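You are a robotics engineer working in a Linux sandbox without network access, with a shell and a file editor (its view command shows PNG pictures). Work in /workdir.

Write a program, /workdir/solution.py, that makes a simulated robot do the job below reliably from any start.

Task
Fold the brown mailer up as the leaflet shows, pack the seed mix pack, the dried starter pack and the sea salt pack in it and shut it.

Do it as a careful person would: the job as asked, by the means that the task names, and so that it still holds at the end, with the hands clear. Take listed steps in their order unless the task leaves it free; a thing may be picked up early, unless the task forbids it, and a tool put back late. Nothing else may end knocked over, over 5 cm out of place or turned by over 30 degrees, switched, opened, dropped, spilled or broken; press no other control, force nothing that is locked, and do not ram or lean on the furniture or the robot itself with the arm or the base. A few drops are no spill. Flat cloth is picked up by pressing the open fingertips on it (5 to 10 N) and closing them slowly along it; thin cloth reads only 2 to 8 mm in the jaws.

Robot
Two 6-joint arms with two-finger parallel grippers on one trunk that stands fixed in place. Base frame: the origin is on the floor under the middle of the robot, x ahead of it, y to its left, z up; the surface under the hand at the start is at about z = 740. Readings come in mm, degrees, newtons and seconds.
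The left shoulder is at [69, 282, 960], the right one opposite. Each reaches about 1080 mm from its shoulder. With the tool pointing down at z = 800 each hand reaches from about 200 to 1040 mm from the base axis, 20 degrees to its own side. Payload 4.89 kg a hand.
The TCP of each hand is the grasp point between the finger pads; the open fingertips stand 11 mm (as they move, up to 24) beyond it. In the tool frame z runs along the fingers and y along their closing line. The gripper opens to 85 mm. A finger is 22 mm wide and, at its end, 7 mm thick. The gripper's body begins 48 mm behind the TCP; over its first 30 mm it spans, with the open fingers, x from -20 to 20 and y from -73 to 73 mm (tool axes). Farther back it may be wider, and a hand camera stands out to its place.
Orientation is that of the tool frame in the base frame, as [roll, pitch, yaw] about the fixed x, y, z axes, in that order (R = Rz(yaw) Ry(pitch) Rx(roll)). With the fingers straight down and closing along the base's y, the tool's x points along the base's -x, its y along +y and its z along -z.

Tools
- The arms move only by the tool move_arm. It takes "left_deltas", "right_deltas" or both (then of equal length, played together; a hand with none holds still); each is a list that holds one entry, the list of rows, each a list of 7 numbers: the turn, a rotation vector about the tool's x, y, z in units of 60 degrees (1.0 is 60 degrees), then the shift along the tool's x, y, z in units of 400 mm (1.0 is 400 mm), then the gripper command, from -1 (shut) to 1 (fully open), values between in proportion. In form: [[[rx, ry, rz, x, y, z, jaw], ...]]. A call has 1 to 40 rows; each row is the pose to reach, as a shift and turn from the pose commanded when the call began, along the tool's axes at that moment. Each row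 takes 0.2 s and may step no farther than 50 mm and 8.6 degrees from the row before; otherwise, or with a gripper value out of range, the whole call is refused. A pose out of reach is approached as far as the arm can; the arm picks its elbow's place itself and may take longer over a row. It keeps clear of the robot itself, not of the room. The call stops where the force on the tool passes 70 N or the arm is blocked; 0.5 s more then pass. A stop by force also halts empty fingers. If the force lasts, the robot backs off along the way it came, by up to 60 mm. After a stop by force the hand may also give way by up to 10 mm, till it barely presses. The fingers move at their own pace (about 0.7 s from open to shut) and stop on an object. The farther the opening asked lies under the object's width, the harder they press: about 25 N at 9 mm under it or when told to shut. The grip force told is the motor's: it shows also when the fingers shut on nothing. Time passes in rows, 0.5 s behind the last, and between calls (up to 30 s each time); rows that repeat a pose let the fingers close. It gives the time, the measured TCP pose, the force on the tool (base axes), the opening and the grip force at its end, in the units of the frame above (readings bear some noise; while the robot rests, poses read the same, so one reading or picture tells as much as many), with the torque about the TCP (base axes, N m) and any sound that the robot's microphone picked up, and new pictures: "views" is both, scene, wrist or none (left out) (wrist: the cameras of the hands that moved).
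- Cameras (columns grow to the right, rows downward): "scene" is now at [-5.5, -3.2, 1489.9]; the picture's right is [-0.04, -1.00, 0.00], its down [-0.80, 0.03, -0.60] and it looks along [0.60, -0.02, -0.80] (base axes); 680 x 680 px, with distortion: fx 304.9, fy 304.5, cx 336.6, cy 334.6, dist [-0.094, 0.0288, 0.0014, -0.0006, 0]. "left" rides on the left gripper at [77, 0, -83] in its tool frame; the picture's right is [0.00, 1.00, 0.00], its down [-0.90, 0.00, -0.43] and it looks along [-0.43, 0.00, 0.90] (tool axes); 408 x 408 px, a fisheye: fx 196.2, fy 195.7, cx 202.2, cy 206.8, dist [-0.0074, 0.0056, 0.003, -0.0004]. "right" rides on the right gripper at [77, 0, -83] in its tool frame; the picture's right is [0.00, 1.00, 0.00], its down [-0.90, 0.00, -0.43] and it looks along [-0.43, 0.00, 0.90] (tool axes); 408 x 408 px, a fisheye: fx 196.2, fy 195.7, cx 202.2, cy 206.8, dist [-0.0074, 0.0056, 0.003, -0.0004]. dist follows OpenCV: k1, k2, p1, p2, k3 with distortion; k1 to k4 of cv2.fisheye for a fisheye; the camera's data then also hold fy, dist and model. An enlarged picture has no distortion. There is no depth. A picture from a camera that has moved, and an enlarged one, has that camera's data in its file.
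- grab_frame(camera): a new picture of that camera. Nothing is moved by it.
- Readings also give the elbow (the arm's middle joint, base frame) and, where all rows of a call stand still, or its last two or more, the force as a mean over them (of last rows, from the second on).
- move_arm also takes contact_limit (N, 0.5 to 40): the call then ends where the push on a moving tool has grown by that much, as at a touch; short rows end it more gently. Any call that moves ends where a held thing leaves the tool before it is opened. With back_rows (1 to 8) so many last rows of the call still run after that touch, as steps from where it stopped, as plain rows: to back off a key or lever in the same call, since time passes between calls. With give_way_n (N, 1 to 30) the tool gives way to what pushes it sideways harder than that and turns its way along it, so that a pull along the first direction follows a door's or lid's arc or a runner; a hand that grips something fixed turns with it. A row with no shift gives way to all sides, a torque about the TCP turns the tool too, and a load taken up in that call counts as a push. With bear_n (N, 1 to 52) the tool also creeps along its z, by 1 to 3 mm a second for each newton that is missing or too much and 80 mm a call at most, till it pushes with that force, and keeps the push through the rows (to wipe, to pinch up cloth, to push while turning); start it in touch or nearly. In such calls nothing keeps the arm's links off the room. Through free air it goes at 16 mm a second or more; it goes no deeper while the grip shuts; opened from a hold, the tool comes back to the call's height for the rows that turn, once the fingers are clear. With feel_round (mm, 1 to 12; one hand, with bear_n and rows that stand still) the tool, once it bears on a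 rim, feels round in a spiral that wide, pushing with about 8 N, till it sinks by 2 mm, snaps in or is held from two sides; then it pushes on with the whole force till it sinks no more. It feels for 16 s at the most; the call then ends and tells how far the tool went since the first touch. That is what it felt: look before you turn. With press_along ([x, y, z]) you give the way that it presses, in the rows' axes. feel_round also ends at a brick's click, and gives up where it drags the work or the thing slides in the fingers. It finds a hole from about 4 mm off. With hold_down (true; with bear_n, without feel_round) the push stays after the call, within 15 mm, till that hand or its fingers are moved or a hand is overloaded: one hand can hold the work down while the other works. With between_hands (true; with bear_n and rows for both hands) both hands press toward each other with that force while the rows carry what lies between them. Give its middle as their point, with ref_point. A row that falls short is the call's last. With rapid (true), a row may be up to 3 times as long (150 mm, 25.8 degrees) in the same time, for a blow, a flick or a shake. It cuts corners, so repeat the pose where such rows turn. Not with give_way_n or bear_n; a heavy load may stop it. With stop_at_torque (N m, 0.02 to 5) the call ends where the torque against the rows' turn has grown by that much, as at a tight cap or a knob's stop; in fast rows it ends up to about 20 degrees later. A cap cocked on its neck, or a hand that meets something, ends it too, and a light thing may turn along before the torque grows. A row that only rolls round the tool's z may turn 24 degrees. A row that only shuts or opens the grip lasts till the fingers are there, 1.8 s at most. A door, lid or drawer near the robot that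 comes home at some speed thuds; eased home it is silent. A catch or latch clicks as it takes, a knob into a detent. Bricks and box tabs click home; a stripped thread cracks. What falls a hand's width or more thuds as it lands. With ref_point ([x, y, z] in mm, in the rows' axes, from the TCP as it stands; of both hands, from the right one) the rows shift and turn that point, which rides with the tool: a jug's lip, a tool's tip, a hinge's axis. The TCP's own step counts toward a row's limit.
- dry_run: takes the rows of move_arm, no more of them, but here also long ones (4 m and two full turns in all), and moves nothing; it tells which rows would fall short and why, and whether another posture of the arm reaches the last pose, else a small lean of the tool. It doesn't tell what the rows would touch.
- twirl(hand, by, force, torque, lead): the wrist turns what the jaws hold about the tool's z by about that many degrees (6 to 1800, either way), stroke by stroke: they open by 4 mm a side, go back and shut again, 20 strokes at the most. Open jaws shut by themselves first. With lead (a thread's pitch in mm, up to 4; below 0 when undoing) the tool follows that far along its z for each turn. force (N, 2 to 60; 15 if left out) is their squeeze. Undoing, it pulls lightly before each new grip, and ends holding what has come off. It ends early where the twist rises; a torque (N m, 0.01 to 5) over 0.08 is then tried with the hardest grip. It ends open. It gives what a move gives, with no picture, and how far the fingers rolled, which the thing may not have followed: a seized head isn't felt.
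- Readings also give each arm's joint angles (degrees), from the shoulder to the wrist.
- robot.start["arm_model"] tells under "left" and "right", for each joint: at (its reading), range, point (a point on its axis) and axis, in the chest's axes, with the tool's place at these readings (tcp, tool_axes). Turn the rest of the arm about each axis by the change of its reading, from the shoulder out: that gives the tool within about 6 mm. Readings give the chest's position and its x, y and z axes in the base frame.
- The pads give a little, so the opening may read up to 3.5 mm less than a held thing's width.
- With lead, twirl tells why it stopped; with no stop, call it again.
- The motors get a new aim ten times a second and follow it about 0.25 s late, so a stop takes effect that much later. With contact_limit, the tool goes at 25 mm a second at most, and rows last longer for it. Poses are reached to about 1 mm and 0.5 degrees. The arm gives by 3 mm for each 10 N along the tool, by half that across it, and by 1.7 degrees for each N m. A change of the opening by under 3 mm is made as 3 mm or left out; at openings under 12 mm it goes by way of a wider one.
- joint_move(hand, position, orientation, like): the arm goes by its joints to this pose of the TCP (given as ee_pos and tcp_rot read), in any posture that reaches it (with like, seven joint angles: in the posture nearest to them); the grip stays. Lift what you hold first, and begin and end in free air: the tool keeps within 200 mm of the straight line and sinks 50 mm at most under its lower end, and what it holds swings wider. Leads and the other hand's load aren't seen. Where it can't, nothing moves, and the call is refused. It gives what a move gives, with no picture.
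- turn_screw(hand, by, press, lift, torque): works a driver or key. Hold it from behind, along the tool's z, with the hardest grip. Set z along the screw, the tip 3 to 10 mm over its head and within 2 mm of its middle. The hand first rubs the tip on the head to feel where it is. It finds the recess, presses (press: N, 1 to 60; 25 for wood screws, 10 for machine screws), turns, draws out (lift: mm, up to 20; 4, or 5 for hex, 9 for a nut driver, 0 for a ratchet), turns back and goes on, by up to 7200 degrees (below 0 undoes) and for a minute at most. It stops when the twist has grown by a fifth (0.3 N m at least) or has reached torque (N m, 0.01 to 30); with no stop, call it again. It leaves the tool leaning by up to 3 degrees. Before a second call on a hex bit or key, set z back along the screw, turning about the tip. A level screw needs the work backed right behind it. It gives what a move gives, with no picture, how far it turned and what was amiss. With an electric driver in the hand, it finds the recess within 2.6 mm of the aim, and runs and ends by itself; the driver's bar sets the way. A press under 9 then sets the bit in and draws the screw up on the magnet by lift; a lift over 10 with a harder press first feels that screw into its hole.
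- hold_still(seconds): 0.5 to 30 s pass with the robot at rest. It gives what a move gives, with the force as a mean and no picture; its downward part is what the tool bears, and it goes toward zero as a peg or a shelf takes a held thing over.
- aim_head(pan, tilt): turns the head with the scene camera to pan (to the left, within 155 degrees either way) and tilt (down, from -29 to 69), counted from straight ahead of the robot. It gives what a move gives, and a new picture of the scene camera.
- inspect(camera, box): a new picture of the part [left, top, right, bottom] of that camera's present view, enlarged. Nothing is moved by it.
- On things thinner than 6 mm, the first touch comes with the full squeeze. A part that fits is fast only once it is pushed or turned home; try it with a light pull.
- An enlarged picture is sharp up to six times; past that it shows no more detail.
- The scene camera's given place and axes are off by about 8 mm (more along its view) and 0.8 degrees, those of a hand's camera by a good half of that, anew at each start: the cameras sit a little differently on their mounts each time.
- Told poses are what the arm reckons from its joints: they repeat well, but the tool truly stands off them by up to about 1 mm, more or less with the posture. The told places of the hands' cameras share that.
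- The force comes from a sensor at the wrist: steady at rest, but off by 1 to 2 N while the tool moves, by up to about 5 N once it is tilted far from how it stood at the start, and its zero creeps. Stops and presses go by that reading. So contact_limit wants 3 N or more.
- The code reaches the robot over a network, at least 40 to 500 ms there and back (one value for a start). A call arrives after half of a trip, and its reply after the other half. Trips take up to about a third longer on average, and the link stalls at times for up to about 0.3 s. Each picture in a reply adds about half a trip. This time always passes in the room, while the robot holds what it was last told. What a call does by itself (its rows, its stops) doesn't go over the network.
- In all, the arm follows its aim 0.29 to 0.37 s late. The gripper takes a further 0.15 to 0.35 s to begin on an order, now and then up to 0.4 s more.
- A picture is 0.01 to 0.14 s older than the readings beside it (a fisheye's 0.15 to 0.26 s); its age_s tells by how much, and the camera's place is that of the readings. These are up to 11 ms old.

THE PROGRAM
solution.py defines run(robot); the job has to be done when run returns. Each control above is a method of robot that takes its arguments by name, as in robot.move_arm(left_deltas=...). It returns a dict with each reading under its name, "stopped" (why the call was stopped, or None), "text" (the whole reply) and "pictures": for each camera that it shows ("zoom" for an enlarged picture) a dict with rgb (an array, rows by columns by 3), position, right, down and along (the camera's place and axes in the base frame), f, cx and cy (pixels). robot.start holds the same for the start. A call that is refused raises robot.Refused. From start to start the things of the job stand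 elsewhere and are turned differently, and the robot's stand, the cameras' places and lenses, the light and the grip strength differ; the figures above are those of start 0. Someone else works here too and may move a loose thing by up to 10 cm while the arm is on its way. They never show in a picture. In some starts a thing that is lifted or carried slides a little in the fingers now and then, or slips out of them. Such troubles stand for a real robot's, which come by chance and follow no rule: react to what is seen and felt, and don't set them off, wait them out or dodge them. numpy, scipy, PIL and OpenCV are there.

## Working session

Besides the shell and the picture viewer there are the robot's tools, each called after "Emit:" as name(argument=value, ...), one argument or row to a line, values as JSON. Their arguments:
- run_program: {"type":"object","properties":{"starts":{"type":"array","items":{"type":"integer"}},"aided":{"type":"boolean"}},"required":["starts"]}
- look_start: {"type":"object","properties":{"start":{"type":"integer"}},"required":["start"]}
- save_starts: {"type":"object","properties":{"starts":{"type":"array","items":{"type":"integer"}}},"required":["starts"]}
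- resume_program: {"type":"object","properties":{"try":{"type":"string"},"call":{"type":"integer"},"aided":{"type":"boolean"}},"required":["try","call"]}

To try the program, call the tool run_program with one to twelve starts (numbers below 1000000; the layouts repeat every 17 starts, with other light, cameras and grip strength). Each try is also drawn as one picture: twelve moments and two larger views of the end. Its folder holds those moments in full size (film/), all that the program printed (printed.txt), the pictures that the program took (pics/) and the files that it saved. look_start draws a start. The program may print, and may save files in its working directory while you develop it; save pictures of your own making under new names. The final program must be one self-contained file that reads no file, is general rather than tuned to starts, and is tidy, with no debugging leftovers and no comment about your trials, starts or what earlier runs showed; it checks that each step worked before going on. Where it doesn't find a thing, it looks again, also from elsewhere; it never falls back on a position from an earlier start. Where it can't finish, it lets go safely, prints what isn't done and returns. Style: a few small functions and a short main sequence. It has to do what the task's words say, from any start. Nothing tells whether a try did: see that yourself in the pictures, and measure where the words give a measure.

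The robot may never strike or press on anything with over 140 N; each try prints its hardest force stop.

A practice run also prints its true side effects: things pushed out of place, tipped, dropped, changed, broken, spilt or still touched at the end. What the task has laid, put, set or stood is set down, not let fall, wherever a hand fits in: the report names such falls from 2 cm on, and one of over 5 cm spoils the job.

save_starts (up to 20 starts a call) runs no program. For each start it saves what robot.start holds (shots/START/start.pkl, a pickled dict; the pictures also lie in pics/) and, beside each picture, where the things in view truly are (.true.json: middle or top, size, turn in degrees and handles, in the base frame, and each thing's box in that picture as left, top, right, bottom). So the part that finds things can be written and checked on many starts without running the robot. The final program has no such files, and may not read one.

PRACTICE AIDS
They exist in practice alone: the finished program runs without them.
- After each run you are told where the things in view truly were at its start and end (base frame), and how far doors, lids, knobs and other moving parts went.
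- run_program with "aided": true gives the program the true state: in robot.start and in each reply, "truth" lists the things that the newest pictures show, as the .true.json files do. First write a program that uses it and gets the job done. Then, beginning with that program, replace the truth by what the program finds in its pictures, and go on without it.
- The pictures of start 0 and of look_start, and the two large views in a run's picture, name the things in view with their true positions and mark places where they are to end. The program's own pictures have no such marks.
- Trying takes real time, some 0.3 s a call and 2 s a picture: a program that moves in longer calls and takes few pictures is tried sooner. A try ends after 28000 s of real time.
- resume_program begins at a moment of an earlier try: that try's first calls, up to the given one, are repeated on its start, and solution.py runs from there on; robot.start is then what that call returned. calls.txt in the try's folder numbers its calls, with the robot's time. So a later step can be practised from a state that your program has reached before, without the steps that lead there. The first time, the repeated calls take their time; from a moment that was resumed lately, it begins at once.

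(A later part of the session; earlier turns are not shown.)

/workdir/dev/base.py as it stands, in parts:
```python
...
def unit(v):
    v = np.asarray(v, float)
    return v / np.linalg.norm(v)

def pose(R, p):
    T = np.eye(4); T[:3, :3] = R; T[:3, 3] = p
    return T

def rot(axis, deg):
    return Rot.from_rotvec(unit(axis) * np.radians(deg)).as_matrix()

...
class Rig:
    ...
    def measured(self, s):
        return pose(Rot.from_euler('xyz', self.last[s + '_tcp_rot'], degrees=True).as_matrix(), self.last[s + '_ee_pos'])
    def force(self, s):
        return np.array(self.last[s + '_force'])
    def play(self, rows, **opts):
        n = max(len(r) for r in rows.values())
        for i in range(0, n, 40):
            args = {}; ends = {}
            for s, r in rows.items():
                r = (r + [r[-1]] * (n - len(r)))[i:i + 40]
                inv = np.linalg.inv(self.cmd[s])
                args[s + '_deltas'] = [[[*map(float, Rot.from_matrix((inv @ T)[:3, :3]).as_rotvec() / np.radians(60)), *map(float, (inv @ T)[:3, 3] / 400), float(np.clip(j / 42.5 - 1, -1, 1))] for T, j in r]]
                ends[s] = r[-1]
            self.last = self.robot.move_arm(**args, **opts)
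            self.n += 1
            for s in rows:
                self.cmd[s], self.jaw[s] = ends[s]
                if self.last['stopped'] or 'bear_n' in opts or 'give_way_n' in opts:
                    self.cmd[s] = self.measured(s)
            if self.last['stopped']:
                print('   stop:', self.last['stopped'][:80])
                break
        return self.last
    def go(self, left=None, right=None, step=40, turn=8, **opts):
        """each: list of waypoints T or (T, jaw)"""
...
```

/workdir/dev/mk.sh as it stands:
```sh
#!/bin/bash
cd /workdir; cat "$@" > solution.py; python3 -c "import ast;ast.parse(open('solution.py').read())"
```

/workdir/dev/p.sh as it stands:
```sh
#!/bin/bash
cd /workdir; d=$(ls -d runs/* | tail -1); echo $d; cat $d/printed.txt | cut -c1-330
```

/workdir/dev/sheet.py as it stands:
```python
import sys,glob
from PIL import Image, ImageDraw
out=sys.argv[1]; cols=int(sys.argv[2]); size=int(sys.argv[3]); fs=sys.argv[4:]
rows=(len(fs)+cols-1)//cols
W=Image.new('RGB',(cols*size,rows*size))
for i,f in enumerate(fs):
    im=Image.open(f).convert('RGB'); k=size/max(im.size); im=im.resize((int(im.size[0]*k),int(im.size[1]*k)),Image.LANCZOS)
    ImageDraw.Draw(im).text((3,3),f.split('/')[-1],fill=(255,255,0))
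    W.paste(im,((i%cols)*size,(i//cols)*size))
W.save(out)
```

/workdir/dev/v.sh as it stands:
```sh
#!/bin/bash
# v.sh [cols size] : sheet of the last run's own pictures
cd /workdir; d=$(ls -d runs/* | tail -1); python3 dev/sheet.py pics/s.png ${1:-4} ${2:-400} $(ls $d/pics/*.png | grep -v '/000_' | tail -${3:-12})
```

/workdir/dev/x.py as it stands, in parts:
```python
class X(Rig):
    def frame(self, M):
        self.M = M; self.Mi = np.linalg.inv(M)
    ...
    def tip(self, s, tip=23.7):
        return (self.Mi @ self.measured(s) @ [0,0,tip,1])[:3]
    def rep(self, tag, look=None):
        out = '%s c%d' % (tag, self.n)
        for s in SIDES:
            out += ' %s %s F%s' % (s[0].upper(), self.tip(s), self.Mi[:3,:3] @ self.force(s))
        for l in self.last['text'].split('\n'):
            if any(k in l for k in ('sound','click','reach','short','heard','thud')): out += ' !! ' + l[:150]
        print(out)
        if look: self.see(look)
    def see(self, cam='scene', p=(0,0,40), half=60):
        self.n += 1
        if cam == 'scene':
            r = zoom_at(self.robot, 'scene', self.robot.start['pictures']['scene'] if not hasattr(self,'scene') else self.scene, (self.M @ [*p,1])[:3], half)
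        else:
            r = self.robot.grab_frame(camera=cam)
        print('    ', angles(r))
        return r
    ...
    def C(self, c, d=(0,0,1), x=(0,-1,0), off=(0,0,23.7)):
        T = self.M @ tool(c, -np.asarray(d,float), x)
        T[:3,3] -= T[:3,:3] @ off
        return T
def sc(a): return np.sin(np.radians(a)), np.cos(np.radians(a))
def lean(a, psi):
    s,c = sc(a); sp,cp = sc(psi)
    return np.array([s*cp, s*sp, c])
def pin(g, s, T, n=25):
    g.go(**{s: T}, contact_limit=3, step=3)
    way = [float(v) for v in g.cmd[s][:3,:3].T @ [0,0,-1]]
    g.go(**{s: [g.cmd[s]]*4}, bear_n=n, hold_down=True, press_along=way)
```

View /workdir/pics/s.png

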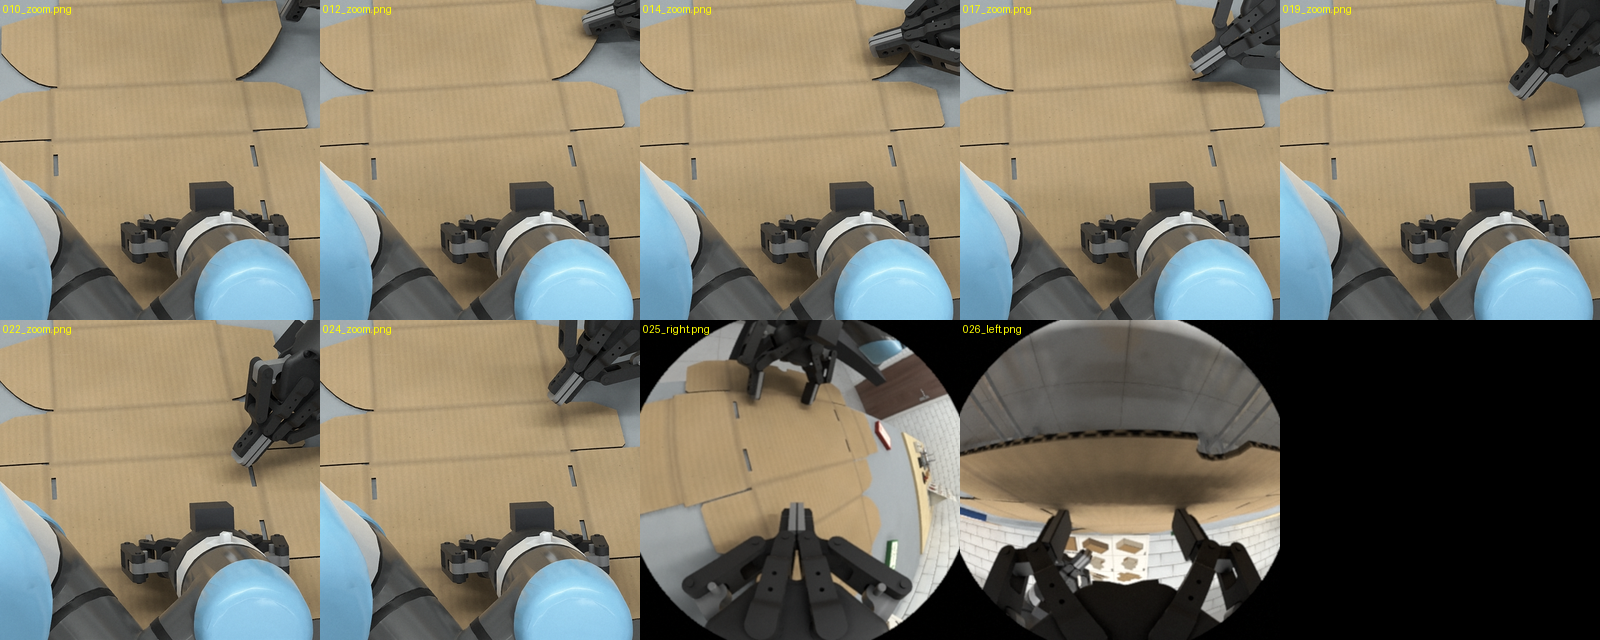

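```bash
cd /workdir; cat >> dev/x.py <<'EOF'
def along(g, s, d):
    return [float(v) for v in g.cmd[s][:3,:3].T @ g.M[:3,:3] @ unit(d)]
def shifted(g, T, d):
    T = T.copy(); T[:3,3] += g.M[:3,:3] @ np.asarray(d,float); return T
def find_edge(g, s, T, inward):
    """T: pose with the finger's face at the nominal edge, tip on the table"""
    inward = unit(inward)
    g.go(**{s: shifted(g,T,-7*inward+[0,0,6])})
    g.go(**{s: shifted(g,T,-7*inward+[0,0,-4])}, contact_limit=3, step=2)
    f0 = g.force(s); dz = g.cmd[s][2,3]-T[2,3]
    for k in (0, 1.2, 2.4, 3.6, 4.8, 6):
        goal = shifted(g,T,k*inward+[0,0,g.cmd[s][2,3]-T[2,3]])
        g.go(**{s: [goal]*3}, step=2, bear_n=1.5)
        f = -(g.force(s)-f0) @ g.M[:3,:3] @ inward
        print('   edge', k, round(f,1), g.tip(s))
        if f > 3: break
    return g.Mi[:3,:3] @ (g.measured(s)[:3,3]-T[:3,3])
EOF
cat > dev/e4.py <<'EOF'
def run(robot):
    g = X(robot); g.frame(pose(rot((0,0,1),-88.0),[484,-55,740])); C = g.C
    E = (11,0,23.7)
    W = lambda c, L=0: C(c, lean(L,0), (-1,0,1 if L>30 else 0), E)
    H = lambda z: C((30,-38,z), lean(42,-90), (0,-1,0), (11,0,10.1))
    g.go(left=(H(50),85), right=(W((165,210,40)),0))
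    g.go(left=H(8), right=W((165,210,6)))
    pin(g,'left',H(-3),30); g.rep('press')
    d = find_edge(g,'right',W((158,210,0)),(-1,0,0)); print(d)
    def arc(e): 
        s,c = sc(e); return np.array((97+61*c, 210, 61*s))+d
    g.go(right=[W(arc(e)) for e in (0,3,6,10,15,20,25,30,35)], step=3, bear_n=3, press_along=along(g,'right',(-1,0,0))); g.rep('wing', 'scene')
    g.go(right=[W(arc(35)+[-2,0,-2],15), W((142,208,27),35)], step=5); g.rep('under', 'scene')
    g.go(right=[W((130,200,27),60)], step=5); g.rep('under', 'scene')
    g.go(right=[W((105,185,32),68), W((88,165,35),68)], step=8); g.rep('lid', 'scene')
    def wall(a, r, L, psi):
        s,c = sc(a); s2,c2 = sc(min(a,90))
        return C((85, 64+r*c+1.4*s, 1.4+r*s-1.4*c), lean(L,psi), (0,-s2,c2), E)
    g.go(right=[wall(30,90,66,10), wall(45,68,63,22)], step=8); g.rep('45', 'scene')
    g.go(right=[wall(60,58,60,30), wall(75,58,55,35), wall(90,58,50,35)], step=8); g.rep('90', 'scene')
    g.go(right=[wall(a,58,50,35) for a in (100,110,120,130,140)], step=8); g.rep('140', 'scene')
    g.go(right=[wall(a,58,50,35) for a in (120,100,80,65)], step=15); g.rep('free', 'scene')
    g.see('right')
EOF
dev/mk.sh dev/base.py dev/x.py dev/e4.py
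```

```text
(no output)
```

Emit:
run_program(
  starts=[12],
  aided=true,
)

```text
start 12: the program ran to its end; ended at 33 s after 25 calls; force stops 0; side effects: kit box is still touched; picture: runs/010_start12/film.png
truly, at the start (base frame, mm): brown mailer middle [484.0, -55.0, 741.0], turned -88.0 degrees; seed mix pack middle [812.0, 157.0, 748.0], turned 155.0 degrees; brown mailer inside top [488.0, -55.0, 743.0], turned -88.0 degrees; dried starter pack middle [470.0, 280.0, 748.0], turned 48.0 degrees; sea salt pack middle [562.0, -411.0, 748.0], turned 30.0 degrees; brown mailer right back ear middle [587.0, -186.0, 741.0], turned to 0.0 degrees (shut 90.0, open 0.0); brown mailer right inner wall middle [492.0, -276.0, 741.0], turned to 0.0 degrees (shut 90.0, open 0.0); brown mailer right wall top middle [490.0, -238.0, 741.0], turned to 0.0 degrees (shut 90.0, open 0.0); brown mailer right lid wing middle [686.0, -172.0, 741.0], turned to 0.0 degrees (shut 90.0, open 0.0); brown mailer right outer wall middle [489.0, -199.0, 741.0], turned to 0.0 degrees (shut 90.0, open 0.0); brown mailer left inner wall middle [477.0, 166.0, 741.0], turned to 0.0 degrees (shut 90.0, open 0.0); brown mailer left back ear middle [578.0, 82.0, 741.0], turned to 0.0 degrees (shut 90.0, open 0.0); brown mailer left wall top middle [479.0, 128.0, 741.0], turned to 0.0 degrees (shut 90.0, open 0.0); brown mailer left outer wall middle [480.0, 89.0, 741.0], turned to 0.0 degrees (shut 90.0, open 0.0); brown mailer left lid wing middle [678.0, 75.0, 741.0], turned to 0.0 degrees (shut 90.0, open 0.0); brown mailer right front ear middle [391.0, -192.0, 741.0], turned to 0.0 degrees (shut 90.0, open 0.0)
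truly, at the end (base frame, mm): brown mailer middle [484.0, -55.0, 741.0], turned -88.0 degrees; seed mix pack middle [812.0, 157.0, 748.0], turned 155.0 degrees; brown mailer inside top [488.0, -55.0, 743.0], turned -88.0 degrees; dried starter pack middle [470.0, 280.0, 748.0], turned 48.0 degrees; sea salt pack middle [562.0, -411.0, 748.0], turned 30.0 degrees; brown mailer right back ear middle [587.0, -185.0, 742.0], turned to 0.0 degrees (shut 90.0, open 0.0); brown mailer front wall middle [385.0, -59.0, 742.0], turned to 0.0 degrees (shut 90.0, open 0.0); brown mailer right lid wing middle [687.0, -171.0, 742.0], turned to -0.0 degrees (shut 90.0, open 0.0); brown mailer back wall middle [584.0, -51.0, 742.0], turned to 0.0 degrees (shut 90.0, open 0.0); brown mailer right outer wall middle [490.0, -199.0, 741.0], turned to 0.0 degrees (shut 90.0, open 0.0); brown mailer right front ear middle [391.0, -192.0, 742.0], turned to 0.0 degrees (shut 90.0, open 0.0); brown mailer lid middle [681.0, -48.0, 742.0], turned to -0.0 degrees (shut 90.0, open 0.0); brown mailer right wall top middle [491.0, -238.0, 742.0], turned to -0.0 degrees (shut 90.0, open 0.0); brown mailer right inner wall middle [492.0, -276.0, 742.0], turned to -0.0 degrees (shut 90.0, open 0.0); brown mailer left front ear middle [381.0, 75.0, 742.0], turned to 0.0 degrees (shut 90.0, open 0.0); brown mailer left outer wall middle [479.0, 89.0, 742.0], turned to 0.0 degrees (shut 90.0, open 0.0)
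truly, parts that move: brown mailer right back ear turns from 90 (shut) to 0 (open) degrees: 0 at the start, 0 to 0 on the way, 0 at the end; brown mailer right inner wall turns from 90 (shut) to 0 (open) degrees: 0 at the start, 0 to 0 on the way, -0 at the end; brown mailer right wall top turns from 90 (shut) to 0 (open) degrees: 0 at the start, 0 to 0 on the way, -0 at the end; brown mailer right lid wing turns from 90 (shut) to 0 (open) degrees: 0 at the start, 0 to 0.1 on the way, -0 at the end; brown mailer right outer wall turns from 90 (shut) to 0 (open) degrees: 0 at the start, 0 to 0 on the way, 0 at the end; brown mailer left inner wall turns from 90 (shut) to 0 (open) degrees: 0 at the start, 0 to 0 on the way, 0 at the end; brown mailer left back ear turns from 90 (shut) to 0 (open) degrees: 0 at the start, 0 to 0 on the way, 0 at the end; brown mailer left wall top turns from 90 (shut) to 0 (open) degrees: 0 at the start, 0 to 0 on the way, 0 at the end
   stop: stopped in row 4 (left hand): the force on the tool changed by as much as was as
press c4 L [ 30.8 -20.9   1.4] F[-3.7 -0.6 29.9] R [176.1 209.8   6.5] F[-0.2  0.1  0.3]
   stop: stopped in row 5 (right hand): the force on the tool changed by as much as was a
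   edge 0 2.6 [170.3 209.8   0.7]
   edge 1.2 6.3 [169.  210.4   0.8]
[-0.1  0.4  0.8]
wing c9 L [ 30.8 -21.1   1.4] F[-2.4 -1.  29.9] R [158.1 210.1  36. ] F[ 0.   0.1 -0.2]
     box [484.0, -55.0, 741.0] -88.0 tilt 0 | 
under c11 L [ 30.9 -21.1   1.4] F[-3.2 -1.1 30.1] R [151.2 207.7  21. ] F[-0.2  0.5 -0.7]
     box [484.0, -55.0, 741.0] -88.0 tilt 0 | 
under c13 L [ 30.9 -21.1   1.4] F[-3.7 -1.6 30.4] R [135.  199.9  16.7] F[-0.5  0.6 -1.6]
     box [484.0, -55.0, 741.0] -88.0 tilt 0 | 
lid c15 L [ 30.9 -21.1   1.4] F[-2.7 -0.7 30.1] R [ 92.5 164.6  24.6] F[-0.4  0.9 -2. ]
     box [484.0, -55.0, 741.0] -88.0 tilt 0 | 
45 c17 L [ 30.9 -21.1   1.4] F[-2.2 -0.7 29.8] R [ 85.9 120.7  40. ] F[ 0.   0.5 -1.8]
     box [484.0, -55.0, 741.0] -88.0 tilt 0 | 
90 c19 L [ 31.  -21.    1.4] F[-2.4 -1.1 30. ] R [82.  74.8 55.1] F[-0.1 -0.2 -1.4]
     box [484.0, -55.0, 741.0] -88.0 tilt 0 | 
140 c21 L [ 31.  -21.    1.4] F[-2.2 -1.1 30.1] R [81.5 30.6 36. ] F[ 0.3 -0.  -1.2]
     box [484.0, -55.0, 741.0] -88.0 tilt 0 | 
free c23 L [ 31.  -21.    1.4] F[-2.4 -1.  30. ] R [84.5 99.1 47.4] F[ 0.4 -0.4 -1.5]
     box [484.0, -55.0, 741.0] -88.0 tilt 0 | 
     box [484.0, -55.0, 741.0] -88.0 tilt 0 |
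```

```bash
cd /workdir; dev/p.sh | head -12; dev/v.sh 5 320
```

```text
runs/010_start12
   stop: stopped in row 4 (left hand): the force on the tool changed by as much as was as
press c4 L [ 30.8 -20.9   1.4] F[-3.7 -0.6 29.9] R [176.1 209.8   6.5] F[-0.2  0.1  0.3]
   stop: stopped in row 5 (right hand): the force on the tool changed by as much as was a
   edge 0 2.6 [170.3 209.8   0.7]
   edge 1.2 6.3 [169.  210.4   0.8]
[-0.1  0.4  0.8]
wing c9 L [ 30.8 -21.1   1.4] F[-2.4 -1.  29.9] R [158.1 210.1  36. ] F[ 0.   0.1 -0.2]
     box [484.0, -55.0, 741.0] -88.0 tilt 0 | 
under c11 L [ 30.9 -21.1   1.4] F[-3.2 -1.1 30.1] R [151.2 207.7  21. ] F[-0.2  0.5 -0.7]
     box [484.0, -55.0, 741.0] -88.0 tilt 0 | 
under c13 L [ 30.9 -21.1   1.4] F[-3.7 -1.6 30.4] R [135.  199.9  16.7] F[-0.5  0.6 -1.6]
```

View /workdir/pics/s.png

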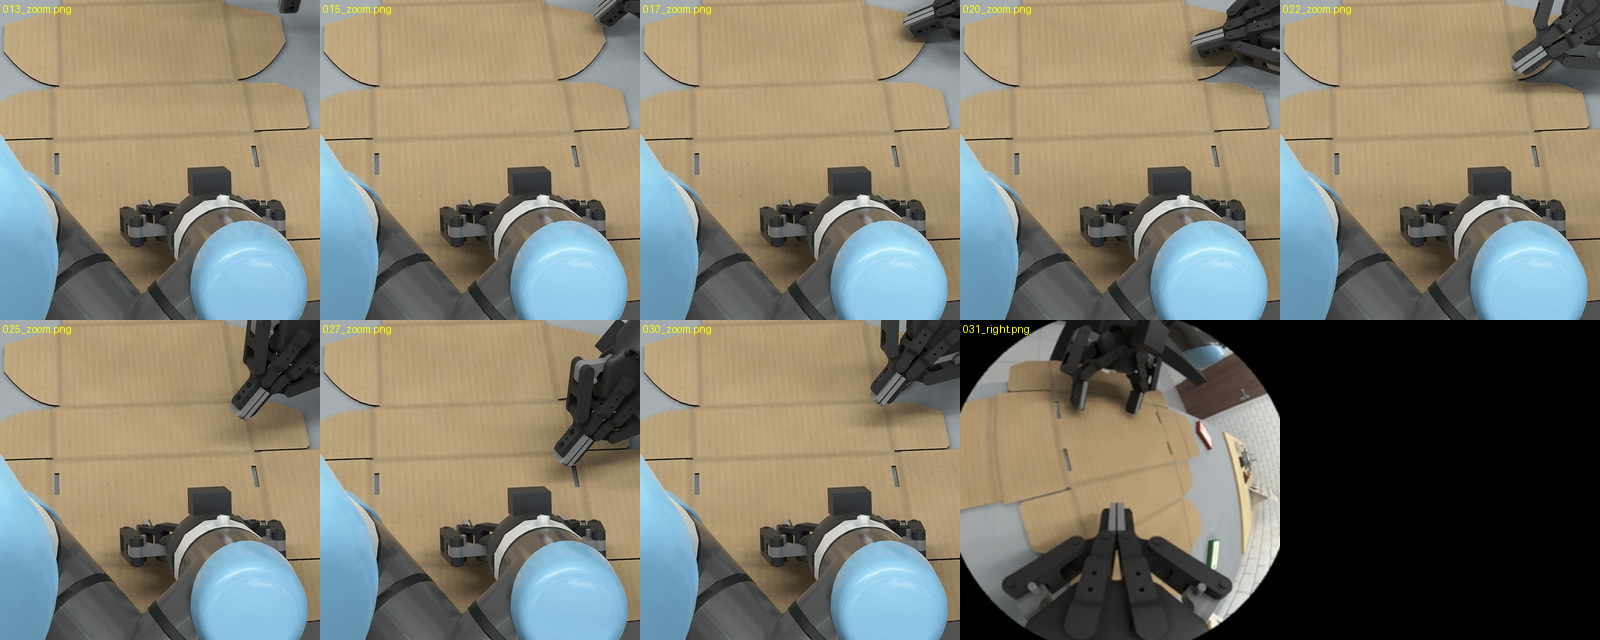

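```bash
cd /workdir; cat > dev/e5.py <<'EOF'
def run(robot):
    g = X(robot); g.frame(pose(rot((0,0,1),-88.0),[484,-55,740])); C = g.C
    E = (11,0,23.7)
    W = lambda c, L=0: C(c, lean(L,0), (-1,0,1 if L>30 else 0), E)
    H = lambda z: C((30,-38,z), lean(42,-90), (0,-1,0), (11,0,10.1))
    g.go(left=(H(50),85), right=(W((165,210,40)),0))
    g.go(left=H(8), right=W((165,210,6)))
    pin(g,'left',H(-3),30)
    for mode,val,L in (('b',3,0),('b',5,0),('b',7,0),('p',0,0),('p',0.7,0),('p',0,4),('p',0,-4),('b',5,-4)):
        d = find_edge(g,'right',W((158,210,0),L),(-1,0,0))
        def arc(e,k=0): 
            s,c = sc(e); return np.array((97+61*c-k, 210, 61*s))+d
        if mode=='b':
            g.go(right=[W(arc(e),L) for e in (1,2,4,6,8,10)], step=3, bear_n=val, press_along=along(g,'right',(-1,0,0)))
        else:
            g.go(right=[W(arc(e,val),L) for e in (1,2,4,6,8,10)], step=3)
        g.rep('%s %s %s'%(mode,val,L), 'right')
        g.go(right=W((166,210,11)))
EOF
dev/mk.sh dev/base.py dev/x.py dev/e5.py
```

```text
(no output)
```

Emit:
run_program(
  starts=[12],
  aided=true,
)

```text
start 12: the program ran to its end; ended at 75 s after 60 calls; force stops 0; side effects: kit box is still touched; picture: runs/011_start12/film.png
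truly, at the start (base frame, mm): brown mailer middle [484.0, -55.0, 741.0], turned -88.0 degrees; seed mix pack middle [812.0, 157.0, 748.0], turned 155.0 degrees; brown mailer inside top [488.0, -55.0, 743.0], turned -88.0 degrees; dried starter pack middle [470.0, 280.0, 748.0], turned 48.0 degrees; sea salt pack middle [562.0, -411.0, 748.0], turned 30.0 degrees; brown mailer right back ear middle [587.0, -186.0, 741.0], turned to 0.0 degrees (shut 90.0, open 0.0); brown mailer right inner wall middle [492.0, -276.0, 741.0], turned to 0.0 degrees (shut 90.0, open 0.0); brown mailer right wall top middle [490.0, -238.0, 741.0], turned to 0.0 degrees (shut 90.0, open 0.0); brown mailer right lid wing middle [686.0, -172.0, 741.0], turned to 0.0 degrees (shut 90.0, open 0.0); brown mailer right outer wall middle [489.0, -199.0, 741.0], turned to 0.0 degrees (shut 90.0, open 0.0); brown mailer left inner wall middle [477.0, 166.0, 741.0], turned to 0.0 degrees (shut 90.0, open 0.0); brown mailer left back ear middle [578.0, 82.0, 741.0], turned to 0.0 degrees (shut 90.0, open 0.0); brown mailer left wall top middle [479.0, 128.0, 741.0], turned to 0.0 degrees (shut 90.0, open 0.0); brown mailer left outer wall middle [480.0, 89.0, 741.0], turned to 0.0 degrees (shut 90.0, open 0.0); brown mailer left lid wing middle [678.0, 75.0, 741.0], turned to 0.0 degrees (shut 90.0, open 0.0); brown mailer right front ear middle [391.0, -192.0, 741.0], turned to 0.0 degrees (shut 90.0, open 0.0)
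truly, at the end (base frame, mm): brown mailer middle [484.0, -55.0, 741.0], turned -88.0 degrees; seed mix pack middle [812.0, 157.0, 748.0], turned 155.0 degrees; brown mailer inside top [488.0, -55.0, 743.0], turned -88.0 degrees; dried starter pack middle [470.0, 280.0, 748.0], turned 48.0 degrees; sea salt pack middle [562.0, -411.0, 748.0], turned 30.0 degrees; brown mailer right lid wing middle [687.0, -170.0, 742.0], turned to 0.0 degrees (shut 90.0, open 0.0); brown mailer front wall middle [385.0, -59.0, 742.0], turned to 0.0 degrees (shut 90.0, open 0.0); brown mailer right outer wall middle [490.0, -199.0, 741.0], turned to 0.0 degrees (shut 90.0, open 0.0); brown mailer right front ear middle [391.0, -193.0, 742.0], turned to 0.0 degrees (shut 90.0, open 0.0); brown mailer right back ear middle [588.0, -184.0, 742.0], turned to 0.0 degrees (shut 90.0, open 0.0); brown mailer back wall middle [584.0, -51.0, 741.0], turned to -0.0 degrees (shut 90.0, open 0.0); brown mailer right wall top middle [492.0, -238.0, 742.0], turned to -0.0 degrees (shut 90.0, open 0.0); brown mailer left front ear middle [380.0, 75.0, 742.0], turned to 0.0 degrees (shut 90.0, open 0.0); brown mailer left outer wall middle [478.0, 89.0, 742.0], turned to 0.0 degrees (shut 90.0, open 0.0); brown mailer lid middle [681.0, -47.0, 742.0], turned to 0.0 degrees (shut 90.0, open 0.0); brown mailer right inner wall middle [493.0, -276.0, 742.0], turned to -0.0 degrees (shut 90.0, open 0.0)
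truly, parts that move: brown mailer right back ear turns from 90 (shut) to 0 (open) degrees: 0 at the start, 0 to 0 on the way, 0 at the end; brown mailer right inner wall turns from 90 (shut) to 0 (open) degrees: 0 at the start, 0 to 0 on the way, -0 at the end; brown mailer right wall top turns from 90 (shut) to 0 (open) degrees: 0 at the start, 0 to 0 on the way, -0 at the end; brown mailer right lid wing turns from 90 (shut) to 0 (open) degrees: 0 at the start, 0 to 9 on the way, 0 at the end; brown mailer right outer wall turns from 90 (shut) to 0 (open) degrees: 0 at the start, 0 to 0 on the way, 0 at the end; brown mailer left inner wall turns from 90 (shut) to 0 (open) degrees: 0 at the start, 0 to 0 on the way, 0 at the end; brown mailer left back ear turns from 90 (shut) to 0 (open) degrees: 0 at the start, 0 to 0 on the way, 0 at the end; brown mailer left wall top turns from 90 (shut) to 0 (open) degrees: 0 at the start, 0 to 0 on the way, 0 at the end
dge 0 2.8 [170.5 210.    0.8]
   edge 1.2 6.7 [169.2 210.2   0.8]
b 3 0 c9 L [ 31.1 -21.1   1.4] F[-2.8 -0.7 29.8] R [168.8 209.9  10.2] F[ 3.7  1.4 -0.6]
     box [484.0, -55.0, 741.0] -88.0 tilt 0 | back wall 1.1, right lid wing 6.2
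   stop: stopped in row 5 (right hand): the force on the tool changed by as much as was a
   edge 0 1.4 [169.6 210.4   1. ]
   edge 1.2 5.4 [169.2 210.3   0.9]
b 5 0 c16 L [ 31.2 -21.    1.4] F[-2.4 -0.7 29.8] R [168.5 210.3  10.6] F[ 4.   1.8 -0.7]
     box [484.0, -55.0, 741.0] -88.0 tilt 0 | back wall 0.7, right lid wing 8.1
   stop: stopped in row 5 (right hand): the force on the tool changed by as much as was a
   edge 0 1.2 [169.5 210.2   0.7]
   edge 1.2 4.1 [169.2 210.    0.8]
b 7 0 c23 L [ 31.2 -21.1   1.4] F[-2.5 -0.9 30.1] R [168.1 210.1  10.6] F[ 5.2  2.2 -0.5]
     box [484.0, -55.0, 741.0] -88.0 tilt 0 | right lid wing 8.7
   stop: stopped in row 5 (right hand): the force on the tool changed by as much as was a
   edge 0 1.5 [169.4 210.7   0.8]
   edge 1.2 3.6 [168.9 210.6   0.8]
p 0 0 c30 L [ 31.3 -21.2   1.4] F[-2.5 -0.7 30.1] R [168.2 209.7  10.6] F[ 4.3  1.  -0.7]
     box [484.0, -55.0, 741.0] -88.0 tilt 0 | back wall 0.7, right lid wing 7.4
   stop: stopped in row 5 (right hand): the force on the tool changed by as much as was a
   edge 0 1.3 [170.  210.5   0.7]
   edge 1.2 3.3 [168.8 210.    0.9]
p 0.7 0 c37 L [ 31.3 -21.2   1.4] F[-1.9 -0.6 30. ] R [168.  210.   10.3] F[ 5.3  1.6 -0.4]
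     box [484.0, -55.0, 741.0] -88.0 tilt 0 | right lid wing 8.6
   stop: stopped in row 4 (right hand): the force on the tool changed by as much as was a
   edge 0 0.4 [168.7 209.5   1.8]
   edge 1.2 3.4 [168.7 210.2   1.5]
p 0 4 c44 L [ 31.4 -21.1   1.4] F[-1.7 -0.8 30.2] R [168.  210.2  10.2] F[ 2.7  0.6 -0.5]
     box [484.0, -55.0, 741.0] -88.0 tilt 0 | back wall 0.9, right lid wing 6.1
   stop: stopped in row 5 (right hand): the force on the tool changed by as much as was a
   edge 0 1.4 [169.5 210.    1.4]
   edge 1.2 3.4 [168.7 210.5   1.7]
p 0 -4 c51 L [ 31.4 -21.1   1.4] F[-1.8 -0.7 30. ] R [168.3 210.5  11.4] F[ 3.6  0.3 -0.6]
     box [484.0, -55.0, 741.0] -88.0 tilt 0 | back wall 1.1, right lid wing 7
   stop: stopped in row 5 (right hand): the force on the tool changed by as much as was a
   edge 0 1.4 [169.3 209.9   1.4]
   edge 1.2 4.1 [168.6 209.8   1.6]
b 5 -4 c58 L [ 31.3 -21.1   1.4] F[-1.6 -0.2 30. ] R [167.7 210.   11.7] F[ 3.7  0.2 -0.7]
     box [484.0, -55.0, 741.0] -88.0 tilt 0 | right lid wing 9
```

```bash
cd /workdir; dev/p.sh | grep -v stop: | head -14
```

```text
runs/011_start12
   edge 0 2.8 [170.5 210.    0.8]
   edge 1.2 6.7 [169.2 210.2   0.8]
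b 3 0 c9 L [ 31.1 -21.1   1.4] F[-2.8 -0.7 29.8] R [168.8 209.9  10.2] F[ 3.7  1.4 -0.6]
     box [484.0, -55.0, 741.0] -88.0 tilt 0 | back wall 1.1, right lid wing 6.2
   edge 0 1.4 [169.6 210.4   1. ]
   edge 1.2 5.4 [169.2 210.3   0.9]
b 5 0 c16 L [ 31.2 -21.    1.4] F[-2.4 -0.7 29.8] R [168.5 210.3  10.6] F[ 4.   1.8 -0.7]
     box [484.0, -55.0, 741.0] -88.0 tilt 0 | back wall 0.7, right lid wing 8.1
   edge 0 1.2 [169.5 210.2   0.7]
   edge 1.2 4.1 [169.2 210.    0.8]
b 7 0 c23 L [ 31.2 -21.1   1.4] F[-2.5 -0.9 30.1] R [168.1 210.1  10.6] F[ 5.2  2.2 -0.5]
     box [484.0, -55.0, 741.0] -88.0 tilt 0 | right lid wing 8.7
   edge 0 1.5 [169.4 210.7   0.8]
```

```bash
cd /workdir; python3 - <<'EOF'
s=open('/workdir/dev/e4.py').read()
s=s.replace("for e in (0,3,6,10,15,20,25,30,35)], step=3, bear_n=3","for e in (1,2,4,7,10,15,20,25,30,35)], step=3, bear_n=6")
open('/workdir/dev/e4.py','w').write(s)
EOF
sed -i "s/            if self.last\['stopped'\]:\n                print.*//" dev/base.py
python3 - <<'EOF'
s=open('/workdir/dev/base.py').read()
s=s.replace("                print('   stop:', self.last['stopped'][:80])","                if 'as was asked' not in self.last['stopped']: print('   stop:', self.last['stopped'][:200])")
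open('/workdir/dev/base.py','w').write(s)
EOF
dev/mk.sh dev/base.py dev/x.py dev/e4.py
```

```text
(no output)
```

Emit:
run_program(
  starts=[12],
  aided=true,
)

```text
start 12: the program ran to its end; ended at 33 s after 25 calls; force stops 0; side effects: kit box is still touched; picture: runs/012_start12/film.png
truly, at the start (base frame, mm): brown mailer middle [484.0, -55.0, 741.0], turned -88.0 degrees; seed mix pack middle [812.0, 157.0, 748.0], turned 155.0 degrees; brown mailer inside top [488.0, -55.0, 743.0], turned -88.0 degrees; dried starter pack middle [470.0, 280.0, 748.0], turned 48.0 degrees; sea salt pack middle [562.0, -411.0, 748.0], turned 30.0 degrees; brown mailer right back ear middle [587.0, -186.0, 741.0], turned to 0.0 degrees (shut 90.0, open 0.0); brown mailer right inner wall middle [492.0, -276.0, 741.0], turned to 0.0 degrees (shut 90.0, open 0.0); brown mailer right wall top middle [490.0, -238.0, 741.0], turned to 0.0 degrees (shut 90.0, open 0.0); brown mailer right lid wing middle [686.0, -172.0, 741.0], turned to 0.0 degrees (shut 90.0, open 0.0); brown mailer right outer wall middle [489.0, -199.0, 741.0], turned to 0.0 degrees (shut 90.0, open 0.0); brown mailer left inner wall middle [477.0, 166.0, 741.0], turned to 0.0 degrees (shut 90.0, open 0.0); brown mailer left back ear middle [578.0, 82.0, 741.0], turned to 0.0 degrees (shut 90.0, open 0.0); brown mailer left wall top middle [479.0, 128.0, 741.0], turned to 0.0 degrees (shut 90.0, open 0.0); brown mailer left outer wall middle [480.0, 89.0, 741.0], turned to 0.0 degrees (shut 90.0, open 0.0); brown mailer left lid wing middle [678.0, 75.0, 741.0], turned to 0.0 degrees (shut 90.0, open 0.0); brown mailer right front ear middle [391.0, -192.0, 741.0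], turned to 0.0 degrees (shut 90.0, open 0.0)
truly, at the end (base frame, mm): brown mailer middle [484.0, -55.0, 741.0], turned -88.0 degrees; seed mix pack middle [812.0, 157.0, 748.0], turned 155.0 degrees; brown mailer inside top [488.0, -55.0, 743.0], turned -88.0 degrees; dried starter pack middle [470.0, 280.0, 748.0], turned 48.0 degrees; sea salt pack middle [562.0, -411.0, 748.0], turned 30.0 degrees; brown mailer front wall middle [385.0, -59.0, 742.0], turned to 0.0 degrees (shut 90.0, open 0.0); brown mailer right back ear middle [587.0, -185.0, 742.0], turned to 0.0 degrees (shut 90.0, open 0.0); brown mailer right lid wing middle [687.0, -171.0, 745.0], turned to 6.9 degrees (shut 90.0, open 0.0); brown mailer back wall middle [584.0, -51.0, 741.0], turned to -0.0 degrees (shut 90.0, open 0.0); brown mailer right outer wall middle [490.0, -199.0, 741.0], turned to 0.0 degrees (shut 90.0, open 0.0); brown mailer right front ear middle [391.0, -192.0, 742.0], turned to 0.0 degrees (shut 90.0, open 0.0); brown mailer lid middle [681.0, -47.0, 741.0], turned to 0.0 degrees (shut 90.0, open 0.0); brown mailer right wall top middle [491.0, -238.0, 742.0], turned to -0.0 degrees (shut 90.0, open 0.0); brown mailer right inner wall middle [493.0, -276.0, 742.0], turned to -0.0 degrees (shut 90.0, open 0.0); brown mailer left front ear middle [381.0, 75.0, 742.0], turned to 0.0 degrees (shut 90.0, open 0.0); brown mailer left outer wall middle [478.0, 89.0, 742.0], turned to 0.0 degrees (shut 90.0, open 0.0)
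truly, parts that move: brown mailer right back ear turns from 90 (shut) to 0 (open) degrees: 0 at the start, 0 to 0 on the way, 0 at the end; brown mailer right inner wall turns from 90 (shut) to 0 (open) degrees: 0 at the start, 0 to 0 on the way, -0 at the end; brown mailer right wall top turns from 90 (shut) to 0 (open) degrees: 0 at the start, 0 to 0 on the way, -0 at the end; brown mailer right lid wing turns from 90 (shut) to 0 (open) degrees: 0 at the start, 0 to 29.5 on the way, 6.9 at the end; brown mailer right outer wall turns from 90 (shut) to 0 (open) degrees: 0 at the start, 0 to 0 on the way, 0 at the end; brown mailer left inner wall turns from 90 (shut) to 0 (open) degrees: 0 at the start, 0 to 0 on the way, 0 at the end; brown mailer left back ear turns from 90 (shut) to 0 (open) degrees: 0 at the start, 0 to 0 on the way, 0 at the end; brown mailer left wall top turns from 90 (shut) to 0 (open) degrees: 0 at the start, 0 to 0 on the way, 0 at the end
press c4 L [ 30.7 -20.9   1.4] F[-3.  -0.4 29.8] R [176.3 209.6   6.7] F[0.1 0.2 0.2]
   edge 0 2.7 [170.4 210.3   0.7]
   edge 1.2 5.9 [169.2 210.8   0.7]
[0.2 0.7 0.7]
wing c9 L [ 30.8 -21.1   1.4] F[-1.9 -1.1 30.5] R [161.4 210.1  33.8] F[ 3.5 -0.8 -0.5]
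     box [484.0, -55.0, 741.0] -88.0 tilt 0 | right lid wing 10.4
under c11 L [ 30.8 -21.1   1.4] F[-2.3 -1.3 30.7] R [149.8 208.1  22.2] F[-0.3  0.5 -0.6]
     box [484.0, -55.0, 741.0] -88.0 tilt 0 | right lid wing 8
under c13 L [ 30.8 -21.1   1.4] F[-2.3 -1.3 30.8] R [133.6 200.3  18.8] F[-0.3  0.9 -1.7]
     box [484.0, -55.0, 741.0] -88.0 tilt 0 | right lid wing 6.9
lid c15 L [ 30.9 -21.1   1.4] F[-1.5 -1.  30.3] R [ 90.9 165.3  25.5] F[-0.3  0.8 -2.2]
     box [484.0, -55.0, 741.0] -88.0 tilt 0 | right lid wing 6.9
45 c17 L [ 30.9 -21.1   1.4] F[-1.2 -1.3 30.8] R [ 84.4 121.4  42.5] F[ 0.2  0.5 -1.9]
     box [484.0, -55.0, 741.0] -88.0 tilt 0 | right lid wing 6.9
90 c19 L [ 30.9 -21.1   1.4] F[-0.9 -1.2 30.7] R [80.3 75.6 57. ] F[-0.1 -0.4 -1.4]
     box [484.0, -55.0, 741.0] -88.0 tilt 0 | right lid wing 6.9
140 c21 L [ 30.9 -21.    1.4] F[-1.5 -1.  30.5] R [79.9 30.8 37.6] F[ 0.4 -0.2 -1.1]
     box [484.0, -55.0, 741.0] -88.0 tilt 0 | right lid wing 6.9
free c23 L [ 30.9 -21.    1.4] F[-1.4 -1.1 30.1] R [82.6 99.3 48.5] F[ 0.3 -0.2 -1.8]
     box [484.0, -55.0, 741.0] -88.0 tilt 0 | right lid wing 6.9
     box [484.0, -55.0, 741.0] -88.0 tilt 0 | right lid wing 6.9
```

```bash
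cd /workdir; dev/v.sh 5 320
```

```text
(no output)
```

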